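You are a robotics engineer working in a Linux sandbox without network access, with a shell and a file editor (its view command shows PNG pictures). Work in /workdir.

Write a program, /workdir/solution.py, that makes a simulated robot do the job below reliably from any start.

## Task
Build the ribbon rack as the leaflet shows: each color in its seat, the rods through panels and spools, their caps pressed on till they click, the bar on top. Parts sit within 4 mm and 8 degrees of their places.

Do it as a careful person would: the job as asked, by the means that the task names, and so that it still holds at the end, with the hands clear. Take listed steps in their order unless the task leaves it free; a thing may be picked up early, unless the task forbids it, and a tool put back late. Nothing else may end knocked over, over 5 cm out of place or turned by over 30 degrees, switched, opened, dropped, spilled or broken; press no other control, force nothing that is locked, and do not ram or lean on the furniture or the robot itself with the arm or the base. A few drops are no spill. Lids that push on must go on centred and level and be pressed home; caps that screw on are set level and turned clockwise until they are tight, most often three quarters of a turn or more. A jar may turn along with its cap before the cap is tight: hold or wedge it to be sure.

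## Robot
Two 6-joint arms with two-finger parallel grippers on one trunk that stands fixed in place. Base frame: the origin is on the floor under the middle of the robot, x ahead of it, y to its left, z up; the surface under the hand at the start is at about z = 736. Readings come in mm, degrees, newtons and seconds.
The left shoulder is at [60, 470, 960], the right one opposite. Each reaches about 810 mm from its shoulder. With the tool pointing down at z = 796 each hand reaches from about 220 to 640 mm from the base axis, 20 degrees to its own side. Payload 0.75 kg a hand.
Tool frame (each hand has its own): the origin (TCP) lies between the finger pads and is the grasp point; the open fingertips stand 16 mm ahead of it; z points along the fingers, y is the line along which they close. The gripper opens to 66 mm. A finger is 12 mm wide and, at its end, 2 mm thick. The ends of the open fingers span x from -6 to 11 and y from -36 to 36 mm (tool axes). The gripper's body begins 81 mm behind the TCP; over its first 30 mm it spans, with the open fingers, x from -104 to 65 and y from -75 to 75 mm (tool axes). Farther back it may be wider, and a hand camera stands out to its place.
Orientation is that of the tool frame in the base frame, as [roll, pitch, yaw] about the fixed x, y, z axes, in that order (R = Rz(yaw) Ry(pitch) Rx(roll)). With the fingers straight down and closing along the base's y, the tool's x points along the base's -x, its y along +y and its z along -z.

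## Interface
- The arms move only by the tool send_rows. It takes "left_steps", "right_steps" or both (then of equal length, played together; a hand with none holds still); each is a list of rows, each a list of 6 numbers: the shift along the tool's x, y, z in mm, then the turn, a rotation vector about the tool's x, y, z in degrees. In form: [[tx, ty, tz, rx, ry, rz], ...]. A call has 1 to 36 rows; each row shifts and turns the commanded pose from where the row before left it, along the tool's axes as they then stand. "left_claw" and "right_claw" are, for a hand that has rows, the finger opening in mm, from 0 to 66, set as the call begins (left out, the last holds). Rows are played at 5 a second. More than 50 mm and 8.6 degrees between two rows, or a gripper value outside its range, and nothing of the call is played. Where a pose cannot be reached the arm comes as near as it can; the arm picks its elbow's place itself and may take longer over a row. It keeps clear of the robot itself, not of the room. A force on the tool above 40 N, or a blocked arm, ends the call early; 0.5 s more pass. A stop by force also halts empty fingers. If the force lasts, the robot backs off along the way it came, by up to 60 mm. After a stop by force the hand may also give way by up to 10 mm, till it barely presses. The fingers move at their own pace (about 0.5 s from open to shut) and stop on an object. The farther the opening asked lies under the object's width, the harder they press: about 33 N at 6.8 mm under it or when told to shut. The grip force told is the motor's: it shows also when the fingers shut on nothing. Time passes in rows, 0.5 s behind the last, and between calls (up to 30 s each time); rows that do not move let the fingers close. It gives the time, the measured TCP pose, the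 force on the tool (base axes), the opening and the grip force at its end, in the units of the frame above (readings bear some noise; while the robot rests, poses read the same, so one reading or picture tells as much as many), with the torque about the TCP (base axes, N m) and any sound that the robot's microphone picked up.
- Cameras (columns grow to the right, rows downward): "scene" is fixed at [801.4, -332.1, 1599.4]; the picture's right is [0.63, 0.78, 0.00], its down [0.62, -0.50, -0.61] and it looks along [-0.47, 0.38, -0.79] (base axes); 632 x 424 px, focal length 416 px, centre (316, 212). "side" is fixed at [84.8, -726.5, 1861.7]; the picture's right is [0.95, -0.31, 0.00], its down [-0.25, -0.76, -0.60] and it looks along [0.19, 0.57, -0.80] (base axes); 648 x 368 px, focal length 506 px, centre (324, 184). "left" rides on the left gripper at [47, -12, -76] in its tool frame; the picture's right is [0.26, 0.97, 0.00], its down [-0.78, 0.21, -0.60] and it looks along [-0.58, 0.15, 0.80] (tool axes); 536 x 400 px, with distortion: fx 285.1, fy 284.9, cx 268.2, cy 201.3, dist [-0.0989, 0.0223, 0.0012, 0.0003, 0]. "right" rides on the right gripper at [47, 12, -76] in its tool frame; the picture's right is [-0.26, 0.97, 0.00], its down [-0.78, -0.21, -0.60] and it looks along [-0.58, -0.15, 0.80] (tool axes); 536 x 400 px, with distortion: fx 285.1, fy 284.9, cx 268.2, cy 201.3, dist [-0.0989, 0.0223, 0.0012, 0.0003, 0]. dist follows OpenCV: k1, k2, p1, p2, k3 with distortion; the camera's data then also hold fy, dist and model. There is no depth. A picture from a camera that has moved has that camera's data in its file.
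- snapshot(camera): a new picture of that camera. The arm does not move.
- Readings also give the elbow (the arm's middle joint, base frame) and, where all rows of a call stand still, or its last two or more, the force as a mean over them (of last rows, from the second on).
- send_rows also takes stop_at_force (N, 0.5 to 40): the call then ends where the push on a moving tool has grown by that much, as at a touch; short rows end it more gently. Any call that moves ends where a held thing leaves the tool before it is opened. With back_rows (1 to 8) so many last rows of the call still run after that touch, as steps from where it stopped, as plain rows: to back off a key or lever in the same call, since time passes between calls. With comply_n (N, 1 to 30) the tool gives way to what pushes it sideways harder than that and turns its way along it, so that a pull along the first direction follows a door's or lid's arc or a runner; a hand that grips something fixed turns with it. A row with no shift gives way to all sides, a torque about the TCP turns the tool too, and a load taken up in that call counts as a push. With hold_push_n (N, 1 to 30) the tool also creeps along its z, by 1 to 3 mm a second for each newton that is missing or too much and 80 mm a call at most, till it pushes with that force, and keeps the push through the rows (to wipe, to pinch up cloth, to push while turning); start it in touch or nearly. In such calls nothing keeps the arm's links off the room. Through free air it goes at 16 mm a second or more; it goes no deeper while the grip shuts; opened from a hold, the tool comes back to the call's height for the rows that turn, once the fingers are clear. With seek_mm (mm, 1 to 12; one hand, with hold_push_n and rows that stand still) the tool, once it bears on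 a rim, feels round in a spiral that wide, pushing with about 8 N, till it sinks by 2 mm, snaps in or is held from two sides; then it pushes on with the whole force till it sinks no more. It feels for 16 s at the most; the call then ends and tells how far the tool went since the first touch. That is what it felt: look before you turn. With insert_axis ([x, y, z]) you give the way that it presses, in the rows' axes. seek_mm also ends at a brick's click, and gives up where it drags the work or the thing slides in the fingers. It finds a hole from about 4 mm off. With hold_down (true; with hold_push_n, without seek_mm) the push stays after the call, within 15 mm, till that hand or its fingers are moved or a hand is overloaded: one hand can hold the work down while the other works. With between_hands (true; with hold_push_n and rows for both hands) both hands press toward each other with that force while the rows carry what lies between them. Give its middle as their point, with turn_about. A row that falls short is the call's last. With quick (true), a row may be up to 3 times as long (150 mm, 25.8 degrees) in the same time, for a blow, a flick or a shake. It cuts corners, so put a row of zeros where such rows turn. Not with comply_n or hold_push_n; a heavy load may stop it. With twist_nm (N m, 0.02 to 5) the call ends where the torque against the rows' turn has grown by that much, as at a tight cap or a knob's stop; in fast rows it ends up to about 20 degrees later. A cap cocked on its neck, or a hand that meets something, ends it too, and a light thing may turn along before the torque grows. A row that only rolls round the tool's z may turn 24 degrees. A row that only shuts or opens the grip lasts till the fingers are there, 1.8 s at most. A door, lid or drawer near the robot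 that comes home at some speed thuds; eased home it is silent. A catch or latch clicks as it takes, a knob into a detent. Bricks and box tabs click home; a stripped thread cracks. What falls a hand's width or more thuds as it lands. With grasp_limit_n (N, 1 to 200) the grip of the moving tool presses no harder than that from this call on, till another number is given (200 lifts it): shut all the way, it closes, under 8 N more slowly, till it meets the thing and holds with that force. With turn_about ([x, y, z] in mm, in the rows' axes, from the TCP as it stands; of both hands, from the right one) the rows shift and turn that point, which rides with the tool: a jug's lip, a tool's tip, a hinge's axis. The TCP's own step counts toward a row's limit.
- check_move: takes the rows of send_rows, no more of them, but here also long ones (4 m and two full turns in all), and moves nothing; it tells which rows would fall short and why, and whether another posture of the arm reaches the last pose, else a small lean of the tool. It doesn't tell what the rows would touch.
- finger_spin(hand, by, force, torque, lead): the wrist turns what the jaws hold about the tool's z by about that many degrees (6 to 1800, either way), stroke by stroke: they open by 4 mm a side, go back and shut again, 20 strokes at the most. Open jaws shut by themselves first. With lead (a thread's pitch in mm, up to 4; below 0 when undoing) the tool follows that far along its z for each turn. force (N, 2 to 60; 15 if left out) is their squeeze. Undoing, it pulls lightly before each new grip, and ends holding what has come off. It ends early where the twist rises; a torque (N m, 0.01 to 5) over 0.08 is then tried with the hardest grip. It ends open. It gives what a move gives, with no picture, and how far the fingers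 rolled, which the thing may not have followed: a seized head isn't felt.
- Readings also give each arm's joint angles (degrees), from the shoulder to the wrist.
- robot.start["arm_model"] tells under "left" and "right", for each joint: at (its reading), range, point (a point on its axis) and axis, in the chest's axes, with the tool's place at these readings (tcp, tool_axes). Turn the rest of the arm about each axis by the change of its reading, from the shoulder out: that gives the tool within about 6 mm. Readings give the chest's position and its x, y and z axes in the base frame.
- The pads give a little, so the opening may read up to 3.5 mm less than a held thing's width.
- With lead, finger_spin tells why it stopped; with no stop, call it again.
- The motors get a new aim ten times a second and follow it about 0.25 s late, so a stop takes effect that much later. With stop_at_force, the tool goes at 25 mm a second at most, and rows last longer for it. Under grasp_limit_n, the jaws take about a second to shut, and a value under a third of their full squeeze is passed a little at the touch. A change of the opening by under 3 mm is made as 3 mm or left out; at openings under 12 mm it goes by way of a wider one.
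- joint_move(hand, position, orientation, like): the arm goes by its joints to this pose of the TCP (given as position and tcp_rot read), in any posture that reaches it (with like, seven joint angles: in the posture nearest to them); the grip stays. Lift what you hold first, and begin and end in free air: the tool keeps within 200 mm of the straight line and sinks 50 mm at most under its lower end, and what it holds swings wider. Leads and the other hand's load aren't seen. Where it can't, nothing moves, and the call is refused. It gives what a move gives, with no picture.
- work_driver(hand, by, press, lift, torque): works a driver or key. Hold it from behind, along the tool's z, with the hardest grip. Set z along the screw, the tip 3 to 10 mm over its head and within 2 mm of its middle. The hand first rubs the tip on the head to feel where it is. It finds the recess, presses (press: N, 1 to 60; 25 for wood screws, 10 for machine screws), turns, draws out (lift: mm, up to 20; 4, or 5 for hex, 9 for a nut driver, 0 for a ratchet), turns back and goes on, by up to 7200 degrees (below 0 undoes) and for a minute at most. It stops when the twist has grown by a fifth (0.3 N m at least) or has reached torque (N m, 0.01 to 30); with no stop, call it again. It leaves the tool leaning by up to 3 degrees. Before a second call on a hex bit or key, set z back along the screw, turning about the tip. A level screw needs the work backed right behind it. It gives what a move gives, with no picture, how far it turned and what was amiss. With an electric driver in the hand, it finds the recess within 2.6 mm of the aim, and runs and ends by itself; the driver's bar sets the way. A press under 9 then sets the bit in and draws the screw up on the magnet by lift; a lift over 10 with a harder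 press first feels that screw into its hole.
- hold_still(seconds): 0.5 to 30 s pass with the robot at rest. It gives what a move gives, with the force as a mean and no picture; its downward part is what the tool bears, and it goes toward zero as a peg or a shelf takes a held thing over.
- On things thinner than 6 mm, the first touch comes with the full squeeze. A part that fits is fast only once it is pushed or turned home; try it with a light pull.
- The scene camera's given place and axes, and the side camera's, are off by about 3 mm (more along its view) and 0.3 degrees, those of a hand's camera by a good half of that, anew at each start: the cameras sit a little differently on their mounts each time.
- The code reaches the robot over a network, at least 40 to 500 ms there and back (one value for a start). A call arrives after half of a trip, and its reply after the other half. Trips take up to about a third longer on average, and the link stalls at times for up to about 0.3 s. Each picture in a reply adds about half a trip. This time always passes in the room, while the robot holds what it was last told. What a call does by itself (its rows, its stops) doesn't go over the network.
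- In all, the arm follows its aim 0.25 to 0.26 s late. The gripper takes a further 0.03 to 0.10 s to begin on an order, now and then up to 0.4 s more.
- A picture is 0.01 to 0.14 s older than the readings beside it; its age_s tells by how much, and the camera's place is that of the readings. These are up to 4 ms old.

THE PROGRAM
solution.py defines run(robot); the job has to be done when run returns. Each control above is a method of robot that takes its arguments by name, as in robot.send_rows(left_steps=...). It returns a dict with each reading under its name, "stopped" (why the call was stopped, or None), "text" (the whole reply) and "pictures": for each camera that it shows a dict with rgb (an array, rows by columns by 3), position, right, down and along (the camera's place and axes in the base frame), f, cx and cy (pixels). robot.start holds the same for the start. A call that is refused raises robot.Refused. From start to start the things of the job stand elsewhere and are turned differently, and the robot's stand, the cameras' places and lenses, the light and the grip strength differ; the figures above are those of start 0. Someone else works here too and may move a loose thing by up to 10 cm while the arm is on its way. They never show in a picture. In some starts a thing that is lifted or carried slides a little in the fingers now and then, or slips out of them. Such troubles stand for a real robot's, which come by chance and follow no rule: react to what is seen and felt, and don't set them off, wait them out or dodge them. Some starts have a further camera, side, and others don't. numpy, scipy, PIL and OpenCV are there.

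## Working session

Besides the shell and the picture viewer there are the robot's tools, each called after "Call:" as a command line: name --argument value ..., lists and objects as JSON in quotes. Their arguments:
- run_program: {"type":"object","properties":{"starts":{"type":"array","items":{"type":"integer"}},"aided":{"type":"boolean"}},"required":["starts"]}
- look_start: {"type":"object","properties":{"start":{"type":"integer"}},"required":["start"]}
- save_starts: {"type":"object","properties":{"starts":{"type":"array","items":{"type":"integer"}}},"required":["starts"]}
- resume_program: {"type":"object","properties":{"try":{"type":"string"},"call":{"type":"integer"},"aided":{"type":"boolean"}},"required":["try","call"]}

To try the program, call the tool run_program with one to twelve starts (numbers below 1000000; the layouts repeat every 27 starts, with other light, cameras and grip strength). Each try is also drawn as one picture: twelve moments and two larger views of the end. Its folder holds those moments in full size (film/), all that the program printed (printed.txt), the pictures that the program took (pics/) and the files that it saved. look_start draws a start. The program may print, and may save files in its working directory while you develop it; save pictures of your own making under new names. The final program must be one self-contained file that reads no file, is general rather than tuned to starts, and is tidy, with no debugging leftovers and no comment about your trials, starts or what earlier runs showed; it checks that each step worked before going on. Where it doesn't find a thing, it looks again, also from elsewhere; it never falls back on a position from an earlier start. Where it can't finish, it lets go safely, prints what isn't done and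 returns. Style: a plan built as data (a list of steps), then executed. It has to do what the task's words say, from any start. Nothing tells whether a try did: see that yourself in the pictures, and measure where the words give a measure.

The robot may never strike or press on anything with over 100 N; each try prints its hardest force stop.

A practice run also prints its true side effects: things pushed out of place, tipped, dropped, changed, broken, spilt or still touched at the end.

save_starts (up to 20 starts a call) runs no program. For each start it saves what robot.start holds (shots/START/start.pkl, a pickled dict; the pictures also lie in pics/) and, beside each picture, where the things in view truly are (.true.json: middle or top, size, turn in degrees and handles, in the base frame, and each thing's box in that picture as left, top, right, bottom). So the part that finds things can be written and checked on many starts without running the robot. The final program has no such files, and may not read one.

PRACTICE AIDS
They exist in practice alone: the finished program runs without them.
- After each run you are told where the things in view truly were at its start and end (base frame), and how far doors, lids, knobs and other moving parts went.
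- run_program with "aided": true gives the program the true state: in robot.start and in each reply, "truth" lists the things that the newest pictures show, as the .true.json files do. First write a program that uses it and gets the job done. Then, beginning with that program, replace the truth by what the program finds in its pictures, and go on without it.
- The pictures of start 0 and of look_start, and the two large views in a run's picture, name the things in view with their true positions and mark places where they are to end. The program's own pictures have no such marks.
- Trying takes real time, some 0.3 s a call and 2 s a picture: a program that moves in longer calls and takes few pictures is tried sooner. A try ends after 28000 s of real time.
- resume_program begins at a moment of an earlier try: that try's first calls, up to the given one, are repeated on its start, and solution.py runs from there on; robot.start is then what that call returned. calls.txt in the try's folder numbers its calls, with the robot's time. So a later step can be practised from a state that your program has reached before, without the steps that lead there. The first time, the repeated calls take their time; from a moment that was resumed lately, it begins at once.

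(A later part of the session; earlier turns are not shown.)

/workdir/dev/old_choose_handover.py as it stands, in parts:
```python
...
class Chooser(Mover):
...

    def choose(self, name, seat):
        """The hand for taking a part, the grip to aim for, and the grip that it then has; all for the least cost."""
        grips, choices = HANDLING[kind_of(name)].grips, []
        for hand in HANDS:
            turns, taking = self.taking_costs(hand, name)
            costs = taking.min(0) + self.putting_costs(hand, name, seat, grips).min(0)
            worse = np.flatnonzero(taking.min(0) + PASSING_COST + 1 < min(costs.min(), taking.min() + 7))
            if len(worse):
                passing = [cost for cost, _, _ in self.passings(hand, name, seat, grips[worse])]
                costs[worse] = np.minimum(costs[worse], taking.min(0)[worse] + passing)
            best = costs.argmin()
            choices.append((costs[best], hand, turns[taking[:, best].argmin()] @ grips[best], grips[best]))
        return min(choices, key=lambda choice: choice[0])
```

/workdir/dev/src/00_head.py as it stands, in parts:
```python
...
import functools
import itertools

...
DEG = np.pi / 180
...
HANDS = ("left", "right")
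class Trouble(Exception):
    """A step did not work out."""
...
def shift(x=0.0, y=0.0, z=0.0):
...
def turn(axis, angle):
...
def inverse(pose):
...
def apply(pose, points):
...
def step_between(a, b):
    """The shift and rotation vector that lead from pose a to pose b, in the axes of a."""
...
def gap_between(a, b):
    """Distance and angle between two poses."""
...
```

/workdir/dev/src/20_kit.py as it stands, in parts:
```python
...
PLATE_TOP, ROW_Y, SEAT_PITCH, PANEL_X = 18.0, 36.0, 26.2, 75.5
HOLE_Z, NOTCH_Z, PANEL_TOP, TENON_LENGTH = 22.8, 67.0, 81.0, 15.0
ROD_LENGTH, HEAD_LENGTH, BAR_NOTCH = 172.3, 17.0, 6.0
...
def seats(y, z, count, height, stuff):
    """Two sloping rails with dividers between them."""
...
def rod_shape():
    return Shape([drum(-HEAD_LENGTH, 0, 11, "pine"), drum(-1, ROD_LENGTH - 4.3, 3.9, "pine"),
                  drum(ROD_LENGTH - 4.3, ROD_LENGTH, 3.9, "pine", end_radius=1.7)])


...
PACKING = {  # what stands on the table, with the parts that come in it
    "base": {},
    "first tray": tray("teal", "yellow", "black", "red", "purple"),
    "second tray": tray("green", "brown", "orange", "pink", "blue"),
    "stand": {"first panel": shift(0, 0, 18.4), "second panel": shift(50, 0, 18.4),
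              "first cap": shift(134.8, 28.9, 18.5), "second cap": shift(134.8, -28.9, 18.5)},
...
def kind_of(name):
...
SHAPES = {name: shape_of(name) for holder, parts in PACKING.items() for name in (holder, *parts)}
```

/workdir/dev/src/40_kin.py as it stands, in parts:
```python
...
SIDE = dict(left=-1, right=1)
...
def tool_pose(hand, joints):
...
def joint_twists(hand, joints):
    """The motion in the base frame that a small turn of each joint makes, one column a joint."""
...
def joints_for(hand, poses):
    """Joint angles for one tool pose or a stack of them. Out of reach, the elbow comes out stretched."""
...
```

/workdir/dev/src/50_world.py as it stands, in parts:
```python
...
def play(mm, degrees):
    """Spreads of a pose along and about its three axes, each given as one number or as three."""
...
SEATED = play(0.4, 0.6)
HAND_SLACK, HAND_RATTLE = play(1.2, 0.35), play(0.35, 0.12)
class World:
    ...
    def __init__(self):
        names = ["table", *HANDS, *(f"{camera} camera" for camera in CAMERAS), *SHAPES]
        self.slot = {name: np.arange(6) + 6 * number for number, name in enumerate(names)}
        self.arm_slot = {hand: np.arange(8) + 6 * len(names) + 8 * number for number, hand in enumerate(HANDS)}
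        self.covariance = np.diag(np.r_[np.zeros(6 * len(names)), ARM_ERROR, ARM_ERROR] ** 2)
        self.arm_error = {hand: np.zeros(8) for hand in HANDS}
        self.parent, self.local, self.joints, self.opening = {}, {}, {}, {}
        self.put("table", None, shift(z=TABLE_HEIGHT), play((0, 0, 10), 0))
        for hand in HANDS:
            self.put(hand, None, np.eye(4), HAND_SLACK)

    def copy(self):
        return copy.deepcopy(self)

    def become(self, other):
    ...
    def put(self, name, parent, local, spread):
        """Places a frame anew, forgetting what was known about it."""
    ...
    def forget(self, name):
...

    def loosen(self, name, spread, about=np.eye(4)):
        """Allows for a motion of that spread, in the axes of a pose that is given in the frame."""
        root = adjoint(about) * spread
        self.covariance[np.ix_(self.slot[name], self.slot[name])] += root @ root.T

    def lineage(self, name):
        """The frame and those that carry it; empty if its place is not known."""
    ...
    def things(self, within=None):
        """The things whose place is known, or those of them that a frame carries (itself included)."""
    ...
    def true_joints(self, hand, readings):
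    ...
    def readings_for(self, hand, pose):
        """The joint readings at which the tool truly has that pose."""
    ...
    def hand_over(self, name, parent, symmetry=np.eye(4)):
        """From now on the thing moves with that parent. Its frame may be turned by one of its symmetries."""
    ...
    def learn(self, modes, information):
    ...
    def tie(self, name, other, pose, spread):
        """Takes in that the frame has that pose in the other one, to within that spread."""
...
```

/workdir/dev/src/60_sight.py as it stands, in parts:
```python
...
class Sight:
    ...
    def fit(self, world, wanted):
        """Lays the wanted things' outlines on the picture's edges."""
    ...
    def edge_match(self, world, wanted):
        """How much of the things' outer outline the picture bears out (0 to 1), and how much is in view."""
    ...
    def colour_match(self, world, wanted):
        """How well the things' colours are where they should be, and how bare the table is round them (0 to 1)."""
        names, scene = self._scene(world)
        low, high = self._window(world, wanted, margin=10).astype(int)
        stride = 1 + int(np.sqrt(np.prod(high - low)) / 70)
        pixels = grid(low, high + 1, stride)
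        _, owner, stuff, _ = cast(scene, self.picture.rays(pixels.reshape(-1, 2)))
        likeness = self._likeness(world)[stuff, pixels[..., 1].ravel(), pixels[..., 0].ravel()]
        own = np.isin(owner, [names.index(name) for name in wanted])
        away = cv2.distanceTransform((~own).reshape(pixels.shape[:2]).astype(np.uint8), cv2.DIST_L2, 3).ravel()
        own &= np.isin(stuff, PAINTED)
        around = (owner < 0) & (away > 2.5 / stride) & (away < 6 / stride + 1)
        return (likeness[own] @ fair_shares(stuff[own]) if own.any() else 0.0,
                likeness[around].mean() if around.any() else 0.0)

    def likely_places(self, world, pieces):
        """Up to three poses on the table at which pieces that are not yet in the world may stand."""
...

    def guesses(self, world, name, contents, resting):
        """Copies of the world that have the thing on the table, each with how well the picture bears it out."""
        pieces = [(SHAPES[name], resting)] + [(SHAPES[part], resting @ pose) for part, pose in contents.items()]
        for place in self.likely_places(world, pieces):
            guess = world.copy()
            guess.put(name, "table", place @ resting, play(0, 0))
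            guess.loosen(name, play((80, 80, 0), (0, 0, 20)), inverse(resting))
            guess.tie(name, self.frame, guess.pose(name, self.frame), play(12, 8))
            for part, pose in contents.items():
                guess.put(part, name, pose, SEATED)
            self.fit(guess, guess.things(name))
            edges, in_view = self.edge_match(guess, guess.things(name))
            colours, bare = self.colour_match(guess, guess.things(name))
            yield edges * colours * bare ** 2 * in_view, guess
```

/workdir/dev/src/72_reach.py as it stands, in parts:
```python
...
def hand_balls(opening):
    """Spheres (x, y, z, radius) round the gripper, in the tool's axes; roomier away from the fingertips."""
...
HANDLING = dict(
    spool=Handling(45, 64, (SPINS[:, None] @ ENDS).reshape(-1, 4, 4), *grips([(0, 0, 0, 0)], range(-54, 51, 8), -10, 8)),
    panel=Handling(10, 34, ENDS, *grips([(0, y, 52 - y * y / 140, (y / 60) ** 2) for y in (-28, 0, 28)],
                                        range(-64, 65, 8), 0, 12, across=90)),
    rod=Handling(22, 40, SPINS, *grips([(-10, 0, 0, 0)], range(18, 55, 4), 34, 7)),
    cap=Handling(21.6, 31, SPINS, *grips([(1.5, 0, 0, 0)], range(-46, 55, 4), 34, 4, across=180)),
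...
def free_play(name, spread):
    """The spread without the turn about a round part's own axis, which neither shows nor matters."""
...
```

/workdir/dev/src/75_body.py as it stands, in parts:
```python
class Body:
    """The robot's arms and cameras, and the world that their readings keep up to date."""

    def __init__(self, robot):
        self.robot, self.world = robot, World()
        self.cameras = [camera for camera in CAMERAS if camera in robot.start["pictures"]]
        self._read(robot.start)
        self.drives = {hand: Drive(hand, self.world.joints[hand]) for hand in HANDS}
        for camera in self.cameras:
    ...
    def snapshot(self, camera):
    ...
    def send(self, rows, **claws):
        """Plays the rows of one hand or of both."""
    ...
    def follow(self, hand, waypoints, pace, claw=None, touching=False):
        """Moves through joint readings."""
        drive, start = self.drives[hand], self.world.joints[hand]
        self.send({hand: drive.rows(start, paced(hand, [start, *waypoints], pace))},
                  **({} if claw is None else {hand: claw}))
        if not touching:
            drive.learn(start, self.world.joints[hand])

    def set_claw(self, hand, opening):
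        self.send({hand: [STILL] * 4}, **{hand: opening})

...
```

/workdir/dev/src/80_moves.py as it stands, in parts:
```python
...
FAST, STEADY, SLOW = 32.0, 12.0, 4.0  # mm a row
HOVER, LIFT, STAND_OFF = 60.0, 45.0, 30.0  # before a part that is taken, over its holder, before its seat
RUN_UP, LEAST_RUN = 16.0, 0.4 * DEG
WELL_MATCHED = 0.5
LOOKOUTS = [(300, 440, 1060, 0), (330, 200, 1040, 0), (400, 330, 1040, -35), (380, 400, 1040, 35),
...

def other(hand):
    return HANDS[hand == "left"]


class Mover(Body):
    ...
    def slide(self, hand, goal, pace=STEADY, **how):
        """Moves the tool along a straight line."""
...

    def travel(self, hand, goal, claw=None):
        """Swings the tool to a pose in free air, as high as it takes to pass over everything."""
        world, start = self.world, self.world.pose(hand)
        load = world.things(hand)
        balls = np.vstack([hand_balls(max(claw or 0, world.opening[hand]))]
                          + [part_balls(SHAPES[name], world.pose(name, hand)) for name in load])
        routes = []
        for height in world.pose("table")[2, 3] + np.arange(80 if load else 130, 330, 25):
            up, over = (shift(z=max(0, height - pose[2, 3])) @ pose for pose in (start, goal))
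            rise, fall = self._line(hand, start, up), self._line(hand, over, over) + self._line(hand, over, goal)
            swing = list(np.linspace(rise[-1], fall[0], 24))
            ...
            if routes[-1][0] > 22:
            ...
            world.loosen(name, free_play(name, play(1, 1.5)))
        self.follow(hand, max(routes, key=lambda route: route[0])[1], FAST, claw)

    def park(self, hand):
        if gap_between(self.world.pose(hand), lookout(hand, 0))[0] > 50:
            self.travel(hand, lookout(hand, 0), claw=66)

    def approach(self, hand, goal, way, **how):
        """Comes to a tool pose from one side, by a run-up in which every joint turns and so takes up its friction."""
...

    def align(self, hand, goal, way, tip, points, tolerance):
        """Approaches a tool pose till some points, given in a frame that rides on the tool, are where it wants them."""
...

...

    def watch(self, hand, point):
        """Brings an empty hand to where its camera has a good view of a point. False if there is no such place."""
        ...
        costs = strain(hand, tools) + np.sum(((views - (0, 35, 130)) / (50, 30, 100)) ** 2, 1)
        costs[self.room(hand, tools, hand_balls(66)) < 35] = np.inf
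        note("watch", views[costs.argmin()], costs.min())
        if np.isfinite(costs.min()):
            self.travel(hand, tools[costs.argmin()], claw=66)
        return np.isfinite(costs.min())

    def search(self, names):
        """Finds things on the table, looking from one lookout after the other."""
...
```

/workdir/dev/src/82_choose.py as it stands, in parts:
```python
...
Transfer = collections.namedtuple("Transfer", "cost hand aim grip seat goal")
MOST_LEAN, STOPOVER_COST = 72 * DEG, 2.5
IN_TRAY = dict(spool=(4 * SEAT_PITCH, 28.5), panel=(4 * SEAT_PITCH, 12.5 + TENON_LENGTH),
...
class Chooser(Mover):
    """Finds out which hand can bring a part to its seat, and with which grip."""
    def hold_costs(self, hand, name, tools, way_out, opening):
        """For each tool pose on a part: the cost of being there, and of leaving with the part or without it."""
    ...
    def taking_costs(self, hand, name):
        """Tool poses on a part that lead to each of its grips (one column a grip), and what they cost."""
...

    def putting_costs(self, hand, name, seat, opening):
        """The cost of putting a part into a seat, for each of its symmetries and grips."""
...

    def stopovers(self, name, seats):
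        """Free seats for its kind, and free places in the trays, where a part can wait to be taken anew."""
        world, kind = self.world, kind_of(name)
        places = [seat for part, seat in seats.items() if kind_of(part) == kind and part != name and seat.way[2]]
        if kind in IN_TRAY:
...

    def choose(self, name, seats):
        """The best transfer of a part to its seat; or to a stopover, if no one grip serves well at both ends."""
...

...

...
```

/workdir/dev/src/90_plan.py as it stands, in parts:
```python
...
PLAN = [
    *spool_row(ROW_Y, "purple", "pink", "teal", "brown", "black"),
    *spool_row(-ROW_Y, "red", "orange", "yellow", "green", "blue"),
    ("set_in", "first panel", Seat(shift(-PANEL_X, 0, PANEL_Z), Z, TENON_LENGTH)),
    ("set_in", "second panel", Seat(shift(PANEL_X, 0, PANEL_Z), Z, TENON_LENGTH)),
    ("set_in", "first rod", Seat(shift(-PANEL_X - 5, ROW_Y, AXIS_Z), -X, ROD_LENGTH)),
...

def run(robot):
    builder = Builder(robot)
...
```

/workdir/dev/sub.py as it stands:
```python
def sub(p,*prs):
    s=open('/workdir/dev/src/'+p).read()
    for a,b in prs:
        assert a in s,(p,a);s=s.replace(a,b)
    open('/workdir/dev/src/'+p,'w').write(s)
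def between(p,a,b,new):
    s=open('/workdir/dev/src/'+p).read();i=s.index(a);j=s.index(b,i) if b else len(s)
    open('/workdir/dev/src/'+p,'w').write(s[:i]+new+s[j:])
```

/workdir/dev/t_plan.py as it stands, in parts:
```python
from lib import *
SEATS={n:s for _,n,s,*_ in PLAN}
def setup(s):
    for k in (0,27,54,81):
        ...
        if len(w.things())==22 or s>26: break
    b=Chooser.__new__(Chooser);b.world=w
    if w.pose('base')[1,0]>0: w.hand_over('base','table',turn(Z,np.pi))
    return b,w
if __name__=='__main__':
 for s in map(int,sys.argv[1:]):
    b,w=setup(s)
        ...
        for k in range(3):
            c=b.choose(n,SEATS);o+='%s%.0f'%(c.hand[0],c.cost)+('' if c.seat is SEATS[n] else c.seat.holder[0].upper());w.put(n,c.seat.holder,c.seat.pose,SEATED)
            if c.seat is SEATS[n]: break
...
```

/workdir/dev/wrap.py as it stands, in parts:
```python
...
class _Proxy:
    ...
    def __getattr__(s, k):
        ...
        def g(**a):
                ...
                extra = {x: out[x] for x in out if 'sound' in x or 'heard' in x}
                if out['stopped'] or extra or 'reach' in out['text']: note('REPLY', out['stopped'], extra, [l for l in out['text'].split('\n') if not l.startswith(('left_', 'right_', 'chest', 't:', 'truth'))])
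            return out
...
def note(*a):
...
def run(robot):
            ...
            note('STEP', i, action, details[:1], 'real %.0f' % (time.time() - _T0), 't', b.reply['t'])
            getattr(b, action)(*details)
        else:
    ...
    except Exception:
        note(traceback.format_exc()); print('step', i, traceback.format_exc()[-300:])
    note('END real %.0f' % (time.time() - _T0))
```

View /workdir/v/a.png

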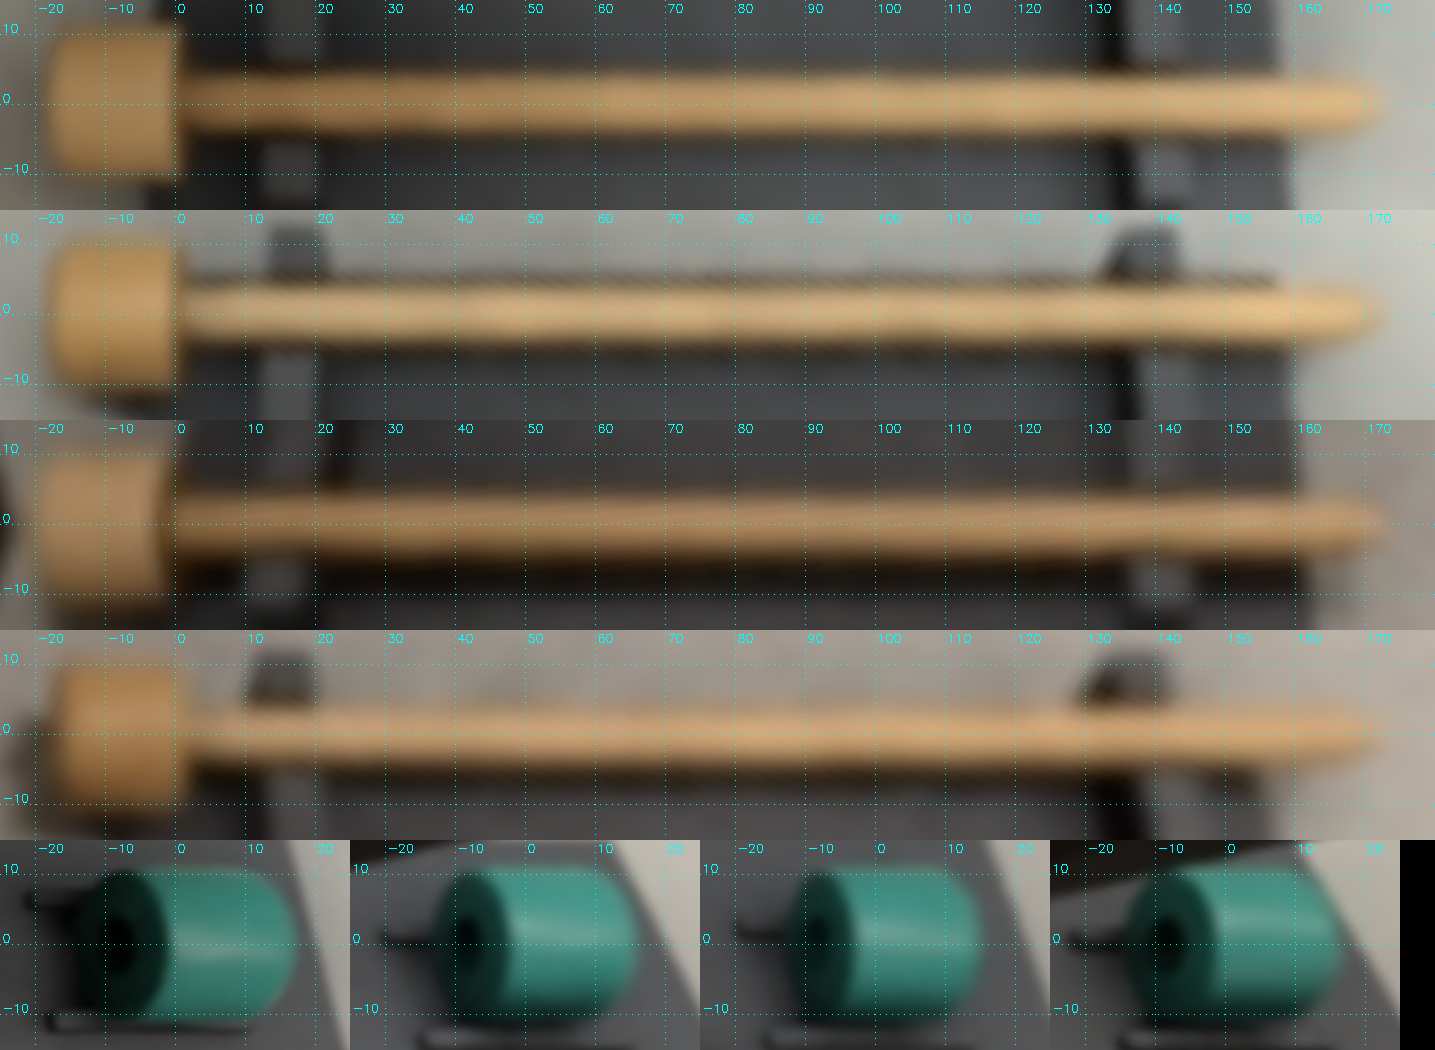

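```bash
cd /workdir/dev; export OMP_NUM_THREADS=1 OPENBLAS_NUM_THREADS=1
python - <<'E'
from sub import *
sub('20_kit.py',('ROD_LENGTH - 4.3','ROD_LENGTH - 5.5'))
sub('50_world.py',('''            self.put(hand, None, np.eye(4), HAND_SLACK)
''','''            self.put(hand, None, np.eye(4), HAND_SLACK)
        for holder, parts in PACKING.items():
            for part, pose in parts.items():
                self.put(part, holder, pose, SEATED)
'''),('''    def loosen(self''','''    def swap(self, one, another):
        """Lets two parts of the same shape trade their names."""
        for table in (self.slot, self.parent, self.local):
            table[one], table[another] = table[another], table[one]

    def loosen(self'''))
sub('60_sight.py',('likeness[around].mean() if around.any() else 0.0','likeness[around].mean() if around.any() else 1.0'))
between('60_sight.py','    def guesses(',None,'''    def guesses(self, world, name, resting):
        """Copies of the world that have the thing on the table, each with how well the picture bears it out."""
        pieces = [(SHAPES[name], resting)] + [(SHAPES[part], resting @ world.local[part])
                                              for part in SHAPES if world.parent.get(part) == name]
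        for place in self.likely_places(world, pieces):
            guess = world.copy()
            guess.put(name, "table", place @ resting, play(0, 0))
            guess.loosen(name, play((80, 80, 0), (0, 0, 20)), inverse(resting))
            guess.tie(name, self.frame, guess.pose(name, self.frame), play(12, 8))
            self.fit(guess, guess.things(name))
            edges, in_view = self.edge_match(guess, guess.things(name))
            colours, bare = self.colour_match(guess, guess.things(name))
            yield edges * colours * bare ** 2 * in_view, guess


''')
sub('75_body.py',('''        if not touching:
            drive.learn(start, self.world.joints[hand])
''','''        if not touching:
            if gap_between(tool_pose(hand, waypoints[-1]), tool_pose(hand, self.world.joints[hand]))[0] > HELD_UP:
                raise Trouble(f"something holds the {hand} hand up")
            drive.learn(start, self.world.joints[hand])
'''),('class Body:','HELD_UP = 11.0  # how far short a hand never falls in free air\n\n\nclass Body:'))
between('80_moves.py','WELL_MATCHED =','def other(','''WELL_MATCHED, UNMATCHED = 0.5, 0.22
LOOKOUTS = [(280, 200, 20, -12), (280, 280, -40, -12), (280, 360, 0, -12), (300, 450, 50, -5), (340, 200, -30, 0),
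            (400, 330, -35, 0), (330, 560, 30, -12), (440, 380, -15, -10)]  # x, y outward, turn outward, lean
PARKING = (300, 440, 0, 0)
CONVINCING = collections.defaultdict(lambda: 0.35, base=0.46, tray=0.25, cradle=0.3)
RESTING = collections.defaultdict(
    lambda: [np.eye(4)],
    spool=[shift(z=23), shift(z=11.1) @ turn(Y, 90 * DEG)],
    cap=[shift(z=10.8), shift(z=8.5) @ turn(Y, 90 * DEG), shift(z=8.5) @ turn(Y, -90 * DEG)],
    rod=[shift(z=11) @ turn(Y, 2.4 * DEG)],
    panel=[shift(z=TENON_LENGTH), shift(z=5) @ turn(Y, 90 * DEG)])


def lookout(hand, x, y, yaw, lean):
    return shift(x, -SIDE[hand] * y, 1060) @ turn(Z, -SIDE[hand] * yaw * DEG) @ turn(Y, np.pi - lean * DEG)


''')
sub('80_moves.py',('def travel(self, hand, goal, claw=None):','def travel(self, hand, goal):'),
 ('as high as it takes to pass over everything."""','as high as it takes to pass over everything. Empty fingers open."""'),
 ('hand_balls(max(claw or 0, world.opening[hand]))','hand_balls(world.opening[hand] if load else WIDE_OPEN)'),
 ('[1], FAST, claw)','[1], FAST, None if load else WIDE_OPEN)'),
 ('lookout(hand, 0), claw=66','lookout(hand, *PARKING)'),('lookout(hand, 0)','lookout(hand, *PARKING)'),
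 ('hand_balls(66)','hand_balls(WIDE_OPEN)'),('tools[costs.argmin()], claw=66','tools[costs.argmin()]'),
 ('RUN_UP, LEAST_RUN = 16.0, 0.4 * DEG','RUN_UP, LEAST_RUN, WIDE_OPEN = 16.0, 0.4 * DEG, 66.0'))
between('80_moves.py','    def align(','    def watch(','''    def align(self, hand, goal, way, frame, points, tolerance):
        """Approaches a tool pose till some points, given in a frame that rides on the tool, are where it wants them."""
        for attempt in range(6):
            self.approach(hand, goal, way)
            miss = apply(inverse(goal @ frame) @ self.world.pose(hand) @ frame, points) - points
            note("  align", np.abs(miss).max(0), miss.mean(0))
            if np.all(np.abs(miss) < np.multiply(tolerance, 1 + attempt / 5)):
                return

    def pursue(self, sight, name, spreads):
        """Fits a thing with all on it, allowing for ever larger motions. False if the picture belies them all."""
        trials = []
        for spread in spreads:
            trial = self.world.copy()
            trial.loosen(name, free_play(name, spread))
            sight.fit(trial, trial.things(name))
            match, in_view = sight.edge_match(trial, trial.things(name))
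            trials.append((match - 0.08 * len(trials), in_view, trial))
            if match > WELL_MATCHED or in_view < 0.1:
                break
        match, in_view, best = max(trials, key=lambda trial: trial[0])
        note("   pursue", name, np.array([t[0] for t in trials]), in_view, step_between(self.world.pose(name, sight.frame), best.pose(name, sight.frame)) / play(1, 1))
        if match > UNMATCHED:
            self.world.become(best)
        return match > UNMATCHED or in_view < 0.2

    def look(self, camera, focus):
        """Takes a picture and corrects the world by it: first what the hand holds, then the focus, then the rest."""
        sight, world = self.snapshot(camera), self.world
        held, root = world.things("left") + world.things("right"), world.lineage(focus)[-2]
        for name in sorted([root, *held], key=lambda name: world.parent[name] != camera):
            if name in held:
                self.pursue(sight, name, [play(0.15, 0.2), play(5, 12)])
            else:
                self.insist(sight, name, [play(0, 0), play((8, 8, 0), (0, 0, 5)) if name in PACKING else play(8, 15)])
        sight.fit(world, [name for name in world.things() if name not in held + world.things(root)])
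        return sight

    def insist(self, sight, name, spreads):
        if not self.pursue(sight, name, spreads):
            self.world.forget(name)
            raise Trouble(f"the {name} is not where it was")

''')
between('80_moves.py','    def search(',None,'''    def search(self, names, if_seen=()):
        """Finds things on the table, looking from one lookout after the other."""
        world = self.world
        for number, place in enumerate(LOOKOUTS):
            for hand in HANDS:
                self.travel(hand, lookout(hand, *place))
            sights = [self.snapshot(camera) for camera in reversed(self.cameras)]
            for sight in sights:
                sight.fit(world, world.things())
            for name in (name for name in (*names, *if_seen) if not world.lineage(name)):
                guesses = [(*guess, sight) for sight in sights for resting in RESTING[kind_of(name)]
                           for guess in sight.guesses(world, name, resting)]
                quality, guess, source = max(guesses, key=lambda guess: guess[0], default=(0, None, None))
                note("search", name, number, np.round(sorted(g[0] for g in guesses)[::-1][:6], 2), source and source.frame)
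                if quality > CONVINCING[kind_of(name)] * min(1, 1.2 - number / 12):
                    world.become(guess)
                    for sight in sights:
                        if sight is not source and sight.frame.split()[0] not in HANDS:
                            sight.fit(world, world.things(name))
            if all(world.lineage(name) for name in names) and (number >= 2 or not if_seen):
                return
        raise Trouble("cannot find the " + ", ".join(name for name in names if not world.lineage(name)))


''')
between('82_choose.py','    def putting_costs(','    def stopovers','''    def putting_costs(self, hand, name, seat, grips, opening):
        """The cost of putting a part into a seat, for each of its symmetries and each of those grips."""
        holder, symmetries = self.world.pose(seat.holder), HANDLING[kind_of(name)].symmetries
        return self.hold_costs(hand, name, holder @ seat.pose @ symmetries[:, None] @ grips,
                               holder[:3, :3] @ seat.way * (seat.entry + STAND_OFF), opening)

''')
sub('82_choose.py',('def stopovers(self, name, seats):','def stopovers(self, name):'),('in seats.items()','in SEATS.items()'))
between('82_choose.py','    def choose(',None,'''    def choose(self, name, seat):
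        """The best transfer of a part to a seat; or to a stopover, if no one grip serves well at both ends."""
        handling, holder = HANDLING[kind_of(name)], self.world.parent[name]
        if holder in HANDS:
            grips, grip_costs = self.world.pose(holder, name)[None], 0
            here = {holder: (grips[None], np.zeros((1, 1)))}
        else:
            grips, grip_costs = handling.grips, handling.grip_costs
            here = {hand: self.taking_costs(hand, name) for hand in HANDS}

        def transfer(hand, place, opening):
            (aims, taking), putting = here[hand], self.putting_costs(hand, name, place, grips, opening)
            costs = taking.min(0) + putting.min(0) + grip_costs + (0 if hand in place.hands else np.inf)
            best = costs.argmin()
            return Transfer(costs[best], hand, aims[taking[:, best].argmin(), best], grips[best], place,
                            place.pose @ handling.symmetries[putting[:, best].argmin()])

        def by_grip(place, opening):
            return np.array([self.putting_costs(hand, name, place, handling.grips, opening).min(0) for hand in seat.hands])

        choices = [transfer(hand, seat, handling.width + LET_GO) for hand in here]
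        finish = by_grip(seat, handling.width + LET_GO) + handling.grip_costs + STOPOVER_COST
        for place in self.stopovers(name) if min(choice.cost for choice in choices) > finish.min() else ():
            onward = np.min(by_grip(place, handling.opening) + finish)
            firsts = [transfer(hand, place, handling.opening) for hand in here]
            choices += [first._replace(cost=first.cost + onward) for first in firsts]
        return min(choices, key=lambda choice: choice.cost)


''')
sub('82_choose.py',('MOST_LEAN, STOPOVER_COST = 72 * DEG, 2.5','MOST_LEAN, STOPOVER_COST, LET_GO = 72 * DEG, 2.5, 10.0'))
between('90_plan.py','def run(',None,'''SEATS = {name: seat for _, name, seat, *_ in PLAN}


def run(robot):
    builder = Builder(robot)
    builder.find_kit()
    for step in PLAN:
        builder.carry_out(*step)
''')
E
cat > src/85_build.py <<'E'
# ---------------------------------------------------------------------------------------------------
# The steps of the job

# Per kind of part: its points that enter a seat first, how truly they have to come (along the seat's axes),
# at which distances from home the way in is checked, and whether the other hand has to watch.
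Fitting = collections.namedtuple("Fitting", "points tolerance stages watched")
FITTING = dict(
    spool=Fitting([(0, -14, -18), (0, 14, -18)], (0.9, 1.5, 2), (-0.5,), False),
    panel=Fitting([(0, -25, -TENON_LENGTH), (0, 25, -TENON_LENGTH)], (0.6, 0.65, 1.8), (9, -0.5), True),
    rod=Fitting([(ROD_LENGTH, 0, 0)], (2, 1, 1), (155, 110, 65, 28, 8, -0.5), False),
    cap=Fitting([(-8.5, 0, 0)], (2, 0.8, 0.8), (4,), False),
    bar=Fitting([(-PANEL_X, 0, 0), (PANEL_X, 0, 0)], (0.8, 0.6, 1.8), (8, -0.5), True))
PRESSES = (0, 6, 12, 18, 24, 30, 36)  # N
IN_PLACE = play(3, 6)
ATTEMPTS = 7


def off_axis(name, pose, seat):
    """The angle by which a part is turned from the nearest of its symmetric poses in a seat."""
    turned = inverse(pose) @ seat.pose @ HANDLING[kind_of(name)].symmetries
    return Rotation.from_matrix(turned[:, :3, :3]).magnitude().min()


class Builder(Chooser):
    """Carries out the steps of the plan."""

    def find_kit(self):
        self.search(["stand", "second tray", "base", "cradle", "first tray", "bar"], if_seen=["printer"])
        if self.world.pose("base")[1, 0] > 0:
            self.world.hand_over("base", "table", turn(Z, np.pi))

    def offset(self, name, seat):
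        """How far a part is from a seat, in the holder's axes."""
        return self.world.pose(name, seat.holder)[:3, 3] - seat.pose[:3, 3]

    def is_seated(self, name, seat):
        return (self.world.parent.get(name) == seat.holder and np.linalg.norm(self.offset(name, seat)) < IN_PLACE[0]
                and off_axis(name, self.world.local[name], seat) < IN_PLACE[3])

    def grasp(self, hand, name, aim):
        """Shuts the fingers on a part, with the tool at that pose on it."""
        world, handling = self.world, HANDLING[kind_of(name)]
        self.travel(hand, world.pose(name) @ aim @ shift(z=-HOVER))
        self.insist(self.look(hand, name), name, [play(0, 0), play(4, 8)])
        way = -(world.pose(name) @ aim)[:3, 2]
        self.approach(hand, world.pose(name) @ aim @ shift(z=-18), way, claw=handling.opening)
        self.look(hand, name)
        self.align(hand, world.pose(name) @ aim, way, np.eye(4), [(3, 0, 10)], (1.3, 1, 1.3))
        self.set_claw(hand, 0)
        note("grasp", name, world.opening[hand], self.reply[f"{hand}_grip_force"])
        if not self.grips(hand, name):
            raise Trouble(f"the {name} is not between the fingers")

    def grips(self, hand, name):
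        return -5 < self.world.opening[hand] - HANDLING[kind_of(name)].width < 3

    def take(self, name, transfer):
        """Picks a part up, or draws it out if it is stuck halfway into its seat."""
        world, hand, holder, seat = self.world, transfer.hand, self.world.parent[name], SEATS[name]
        along = self.offset(name, seat) @ seat.way
        engaged = along < seat.entry and np.linalg.norm(self.offset(name, seat) - along * seat.way) < 5
        self.park(other(hand))
        self.grasp(hand, name, transfer.aim)
        world.put(name, hand, inverse(transfer.grip), free_play(name, play(1.5, 2.5)))
        if holder != "table":
            world.loosen(holder, play((1.5, 1.5, 0), (0, 0, 1)))
        way_out = world.pose("base")[:3, :3] @ seat.way * (seat.entry + STAND_OFF - along) if engaged else LIFT * Z
        self.slide(hand, shift(*way_out) @ world.pose(hand), 1.5 * SLOW)
        self.look(hand, "base" if holder == "table" else holder)
        note("in hand", step_between(inverse(transfer.grip), world.local[name]) / play(1, 1))

    def pick(self, name, seat):
        """Sees to it that a hand holds the part, or its twin if that is easier to get, and tells where it is to go."""
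        transfer = self.choose(name, seat)
        twin = name.replace("first", "second")
        if twin != name and self.world.parent[name] == self.world.parent.get(twin) != "base":
            rival = self.choose(twin, seat)
            if rival.cost < transfer.cost:
                self.world.swap(name, twin)
                transfer = rival
        note("choice", transfer.cost, transfer.hand, transfer.seat.holder, transfer.seat.pose[:3, 3], "lean", np.arccos(-transfer.grip[2, 2]) / DEG)
        if np.isinf(transfer.cost):
            raise Trouble(f"the {name} is out of reach")
        if self.world.parent[name] not in HANDS:
            self.take(name, transfer)
        return transfer

    def tool_at(self, name, transfer, distance, aside=0.0):
        """The tool's pose that has the part so far before its seat."""
        return (self.world.pose(transfer.seat.holder) @ shift(*distance * transfer.seat.way + aside) @ transfer.goal
                @ self.world.pose(transfer.hand, name))

    def lead_in(self, name, transfer):
        """Lines the held part up with its seat and moves it in. Where it catches, it comes again a little aside."""
        world, hand, seat, fitting = self.world, transfer.hand, transfer.seat, FITTING[kind_of(name)]
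        tool_at = functools.partial(self.tool_at, name, transfer)
        way = world.pose(seat.holder)[:3, :3] @ seat.way
        self.travel(hand, shift(z=12) @ tool_at(seat.entry + STAND_OFF))
        watched = fitting.watched and self.watch(other(hand), world.pose(name)[:3, 3] - 20 * Z)

        def distance_seen():
            for camera in [other(hand)] * bool(watched) + [hand]:
                self.look(camera, seat.holder)
            if np.any(np.array(gap_between(world.pose(hand, name), transfer.grip)) > (7, 10 * DEG)):
                raise Trouble(f"the {name} has slid in the fingers")
            return self.offset(name, seat) @ seat.way

        distance = distance_seen()
        try:
            for attempt in range(8):
                aside = 0.35 * attempt ** 0.8 * turn(seat.way, 2.4 * attempt)[:3, 1] * fitting.tolerance
                if distance > seat.entry - 5:
                    self.approach(hand, tool_at(seat.entry + 8), way)
                    distance = distance_seen()
                    self.align(hand, tool_at(seat.entry + 2.5, aside), way,
                               world.local[name] @ inverse(transfer.goal) @ seat.pose, fitting.points, fitting.tolerance)
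                for stage in [stage for stage in fitting.stages if stage < min(distance, seat.entry)]:
                    self.slide(hand, tool_at(stage, aside), SLOW if stage < 20 else 2 * SLOW, touching=True)
                    world.loosen(seat.holder, play((1.5, 1.5, 0), (0, 0, 0.8)))
                    world.loosen(name, free_play(name, play(0.4, 0.8)))
                    distance = distance_seen()
                    note(" stage", stage, self.offset(name, seat), step_between(seat.pose, world.pose(name, seat.holder) @ inverse(transfer.goal) @ seat.pose)[3:] / DEG)
                    if distance > stage + 3.5:
                        break
                else:
                    return
                note("CAUGHT", name, distance)
                self.slide(hand, tool_at(distance + 8), touching=True)
            raise Trouble(f"the {name} does not go in")
        except Trouble:
            self.withdraw(name, transfer)
            raise

    def withdraw(self, name, transfer):
        """Takes the hand back along the way into the seat, so that it is free to rise."""
        seat, hand = transfer.seat, transfer.hand
        if self.grips(hand, name) and self.world.lineage(seat.holder):
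            length = max(0, seat.entry + 10 - self.offset(name, seat) @ seat.way)
            self.slide(hand, shift(*self.world.pose(seat.holder)[:3, :3] @ seat.way * length) @ self.world.pose(hand),
                       touching=True)

    def open_and_leave(self, hand):
        self.set_claw(hand, min(WIDE_OPEN, self.world.opening[hand] + LET_GO + 1))
        self.slide(hand, self.world.pose(hand) @ shift(z=-HOVER))
        self.set_claw(hand, WIDE_OPEN)

    def let_go(self, name, transfer):
        """Leaves the part and looks where it has come to rest."""
        world, holder = self.world, transfer.seat.holder
        world.put(name, holder, transfer.goal, play(0, 0))
        world.loosen(holder, play((0.7, 0.7, 0), (0, 0, 0.4)))
        self.open_and_leave(transfer.hand)
        sight = self.look(transfer.hand, name)
        self.insist(sight, name, [play((3, 0.4, 0.4), 0.2) if kind_of(name) == "rod" else play(1.2, 2), play(6, 12)])
        note("seated", name, self.offset(name, transfer.seat), off_axis(name, world.local[name], transfer.seat) / DEG, sight.edge_match(world, [name]), sight.colour_match(world, [name]))

    def squeeze(self, starts, ends, way, forces):
        """Takes the hands from some joint readings to others while their push on each other changes evenly."""
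        rows = {}
        for hand in HANDS:
            push, point = -SIDE[hand] * way, apply(self.world.pose(hand), 10 * Z)
            torques = joint_twists(hand, self.world.true_joints(hand, ends[hand])).T @ np.r_[push, np.cross(point, push)] / 1000
            rows[hand] = self.drives[hand].rows(starts[hand], np.linspace(starts[hand], ends[hand], 6)[1:],
                                                np.outer(np.linspace(*forces, 6), torques))
        self.send(rows)
        for hand in HANDS:
            note("squeeze", forces, hand, self.world.pose(hand, "base")[:3, 3], (ends[hand] - self.world.joints[hand]) / DEG, self.reply[f"{hand}_ft_force"], self.world.opening[hand])
            note("SQ", json.dumps([hand, forces, self.world.joints[hand].tolist(), joints_for(hand, self.drives[hand].command).tolist(), self.reply[f"{hand}_ft_force"], self.reply[f"{hand}_wrist_torque"], ends[hand].tolist(), way.tolist()]))
        return re.search("snap|click", str(self.reply.get("heard"))) is not None

    def set_in(self, name, seat):
        """Moves a part to its seat, or one stop nearer to it. True once it is seen there."""
        transfer = self.pick(name, seat)
        self.lead_in(name, transfer)
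        self.let_go(name, transfer)
        return self.is_seated(name, seat)

    def press_on(self, name, seat, rod):
        """Like set_in, for a cap: the left hand holds the rod against the push. True once it has clicked."""
        world, transfer, clicked = self.world, self.pick(name, seat), False
        if transfer.seat is seat:
            aims, costs = self.taking_costs("left", rod)
            self.grasp("left", rod, aims.reshape(-1, 4, 4)[np.argmin(costs + HANDLING["rod"].grip_costs)])
        self.lead_in(name, transfer)
        if transfer.seat is seat:
            way, starts = world.pose("base")[:3, :3] @ seat.way, dict(world.joints)
            ends = dict(starts, right=world.readings_for("right", self.tool_at(name, transfer, 0)))
            for forces in itertools.pairwise(PRESSES):
                clicked, starts = self.squeeze(starts, ends, way, forces), ends
                if clicked:
                    break
            clicked |= self.squeeze(ends, ends, way, (forces[1], 0))
            world.loosen("base", play((3, 3, 0), (0, 0, 2)))
            self.open_and_leave("left")
        self.let_go(name, transfer)
        return clicked

    def recover(self):
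        """Gets both hands into free air, and notes what they no longer hold."""
        world = self.world
        for hand in HANDS:
            for name in world.things(hand):
                if not self.grips(hand, name):
                    world.forget(name)
            with contextlib.suppress(Trouble, self.robot.Refused):
                if not world.things(hand):
                    self.open_and_leave(hand)

    def carry_out(self, action, name, *details):
        """Works at a step of the plan till it is done."""
        for attempt in range(ATTEMPTS):
            try:
                lost = [thing for thing in SHAPES if thing not in self.world.parent and thing != "printer"]
                if lost:
                    self.search(lost)
                if getattr(self, action)(name, *details):
                    return
            except (Trouble, self.robot.Refused) as trouble:
                print(f"Trouble with the {name}: {trouble}")
                note("TROUBLE", trouble)
                self.recover()
        raise Trouble(f"the {name} is not in its place after {ATTEMPTS} attempts")


E
sed -i 's/^import itertools/import itertools\nimport re/' src/00_head.py
python - <<'E'
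p='/workdir/dev/wrap.py';s=open(p).read()
s=s.replace("getattr(b, action)(*details)","b.carry_out(action, *details)").replace("print('step', i, traceback.format_exc()[-300:])","print('step', i, traceback.format_exc().strip().split('\\n')[-1][:200])")
s=s.replace("if not l.startswith(('left_', 'right_', 'chest', 't:', 'truth'))","if not l.startswith(('left', 'right', 'chest', 't:', 'truth'))")
open(p,'w').write(s)
p='/workdir/dev/t_plan.py';s=open(p).read()
s=s.replace("SEATS={n:s for _,n,s,*_ in PLAN}\n","").replace("b=Chooser.__new__(Chooser);b.world=w","b=Builder.__new__(Builder);b.world=w;b.take=lambda *a:0").replace("c=b.choose(n,SEATS);o+=","\n            try: c=b.pick(n,SEATS[n])\n            except Trouble: o+='XX';w.put(n,'base',SEATS[n].pose,SEATED);break\n            o+=").replace("if __name__=='__main__':","if __name__=='__main__':\n import lib;lib.note=lambda *a:0")
open(p,'w').write(s)
E
./mk.sh; (python t_plan.py 0 1 2 3 4 5 6 7 8 9 10 11 12 13 > /tmp/a.txt & python t_plan.py 14 15 16 17 18 19 20 21 22 23 24 25 26 > /tmp/b.txt; wait; cat /tmp/a.txt /tmp/b.txt)
```

```text
 0 [413  69] -98 l0 r2 l0 r1 l0 l0 r1 l0 r0 r0 | r3Bl0 r0 | l1 l2 | r1 r1 | r2 5s
 1 [467  47] -80 l0 r3Fl0 l1 r2 l1 l0 r1 l0 r0 r0 | r3Fl0 r1 | l2 l2 | r2 r10 | l1 8s
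 2 [515 -17] -85 l1 r3 l2 r1 l3Fr1 l0 r1 l1 r0 r0 | r4Fl1 r0 | l1 l1 | r1 r1 | r4 5s
 3 [381 440] -81 l0 l0 l3 l0 l0 l0 l0 l1 l0 l0 | l3Sl0 l1 | l2 l2 | XX XX | l0 5s
 4 [459  25] -63 l0 r3Bl0 l1 r2 l1 l0 r0 l0 r0 r0 | r5Sr2 r0 | l2 l2 | r2 r1 | l1 4s
 5 [462  98] -76 l0 r3Fl0 l0 l1 l0 l0 l2 l0 l0 r1 | r3Sl1 r3 | l1 l2 | r2 r2 | l1 4s
 6 [468 133] -72 l0 l1 l0 l0 l0 l0 l0 l0 l0 r2 | r4Sl0 r3 | l2 l2 | r3 r3 | l0 5s
 7 [439 207] -86 l0 l1 l0 l0 l0 l0 l0 l0 l0 r3Sl0 | r3Sl0 l2 | l2 l2 | r5 r1 | l0 5s
 8 [428 153] -81 l0 r4Bl0 l0 l2 l0 l0 r4Bl0 l0 l1 r1 | XX r4 | l2 l2 | r2 r1 | r5Sl2 8s
 9 [464  89] -80 l0 r3Bl0 l0 l2 l1 l0 r2 l0 l1 r1 | r8Bl2 r2 | l2 l2 | r3 r9 | l4 7s
10 [448  37] -85 l0 r2 l0 r1 l1 l0 r1 l0 r0 r0 | r8Bl5 r0 | l1 l2 | r1 r1 | l7Fl0 5s
11 [506  61] -83 l0 r4Bl1 l1 l1 l1 l0 r3 l0 l0 r1 | r3Sl1 r2 | l1 l2 | r1 r2 | l2 5s
12 [473  -7] -88 l0 r1 l1 r1 l3Br0 l0 r1 l1 r0 r0 | r16Fl0 r0 | l2 l2 | r1 r1 | r3 4s
13 [467  44] -71 l0 r3Bl0 l1 r2 l1 l0 r1 l0 r0 r0 | r11Sr8 r1 | l2 l2 | r2 r1 | l1 4s
14 [452 121] -86 l0 l0 l0 l0 l0 l0 l0 l0 l0 r1 | r3Sl0 r3Sl1 | l2 l2 | r2 r8 | l0 8s
15 [470  35] -90 l0 r3 l1 l1 l1 l0 r1 l0 l0 r0 | r3Sl0 r0 | l1 l2 | r1 r1 | l1 5s
16 [465 114] -167 l0 r4Bl0 l1 l1 l0 l0 l1 l0 l0 r3Sl0 | r3Sl1 r3Sl0 | XX XX | r1 r4 | l2 8s
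17 [454  90] -81 l0 r3Bl0 l0 l0 l1 l0 l1 l0 l0 r1 | r3Sl0 r1 | l2 l2 | r1 r1 | l1 4s
18 [458  93] -81 l0 l1 l0 l0 l0 l0 l0 l0 l0 r1 | r3Sl0 r1 | l1 l2 | r1 r1 | r4Sl0 4s
19 [520  26] -83 l0 r4Fl1 l1 r4 r2 l0 r1 l1 r1 r1 | r3Fl0 r1 | l1 l2 | r1 r1 | r4Fl1 6s
20 [424  30] -88 l0 r1 l0 r1 l1 l0 r1 l0 r0 r0 | r5Bl2 r0 | l1 l2 | r1 r1 | r2 4s
21 [509  64] -81 l0 r3Fl0 l1 l3 l1 l0 r3Fl0 l0 l1 r1 | r3Fl0 r2 | l1 l2 | r3 r10 | l1 8s
22 [438  82] -82 l0 r3Fl0 l0 l1 l0 l0 r1 l0 l1 r0 | r4Fl0 r1 | l2 l2 | r1 r1 | l1 5s
23 [427 -42] -86 l0 r0 l1 r0 l3Br0 l0 r0 l1 r0 r0 | r3 r0 | l1 l1 | r1 r2 | l6 5s
24 [487 132] -93 l0 l1 l0 l0 l0 l0 l0 l0 l0 r2 | r3Sl0 r3Sl1 | l1 l2 | r2 r4 | l0 5s
25 [440  20] -99 l0 r1 l1 r1 l1 l0 r1 l0 r0 r0 | r4Bl2 r0 | l1 l2 | r1 r1 | r2 3s
26 [485 -38] -80 l1 r1 l2 r0 l3Fr1 l0 r0 l1 r0 r0 | r4Sl1 r0 | l1 l2 | r1 r1 | l8Sr1 5s
```

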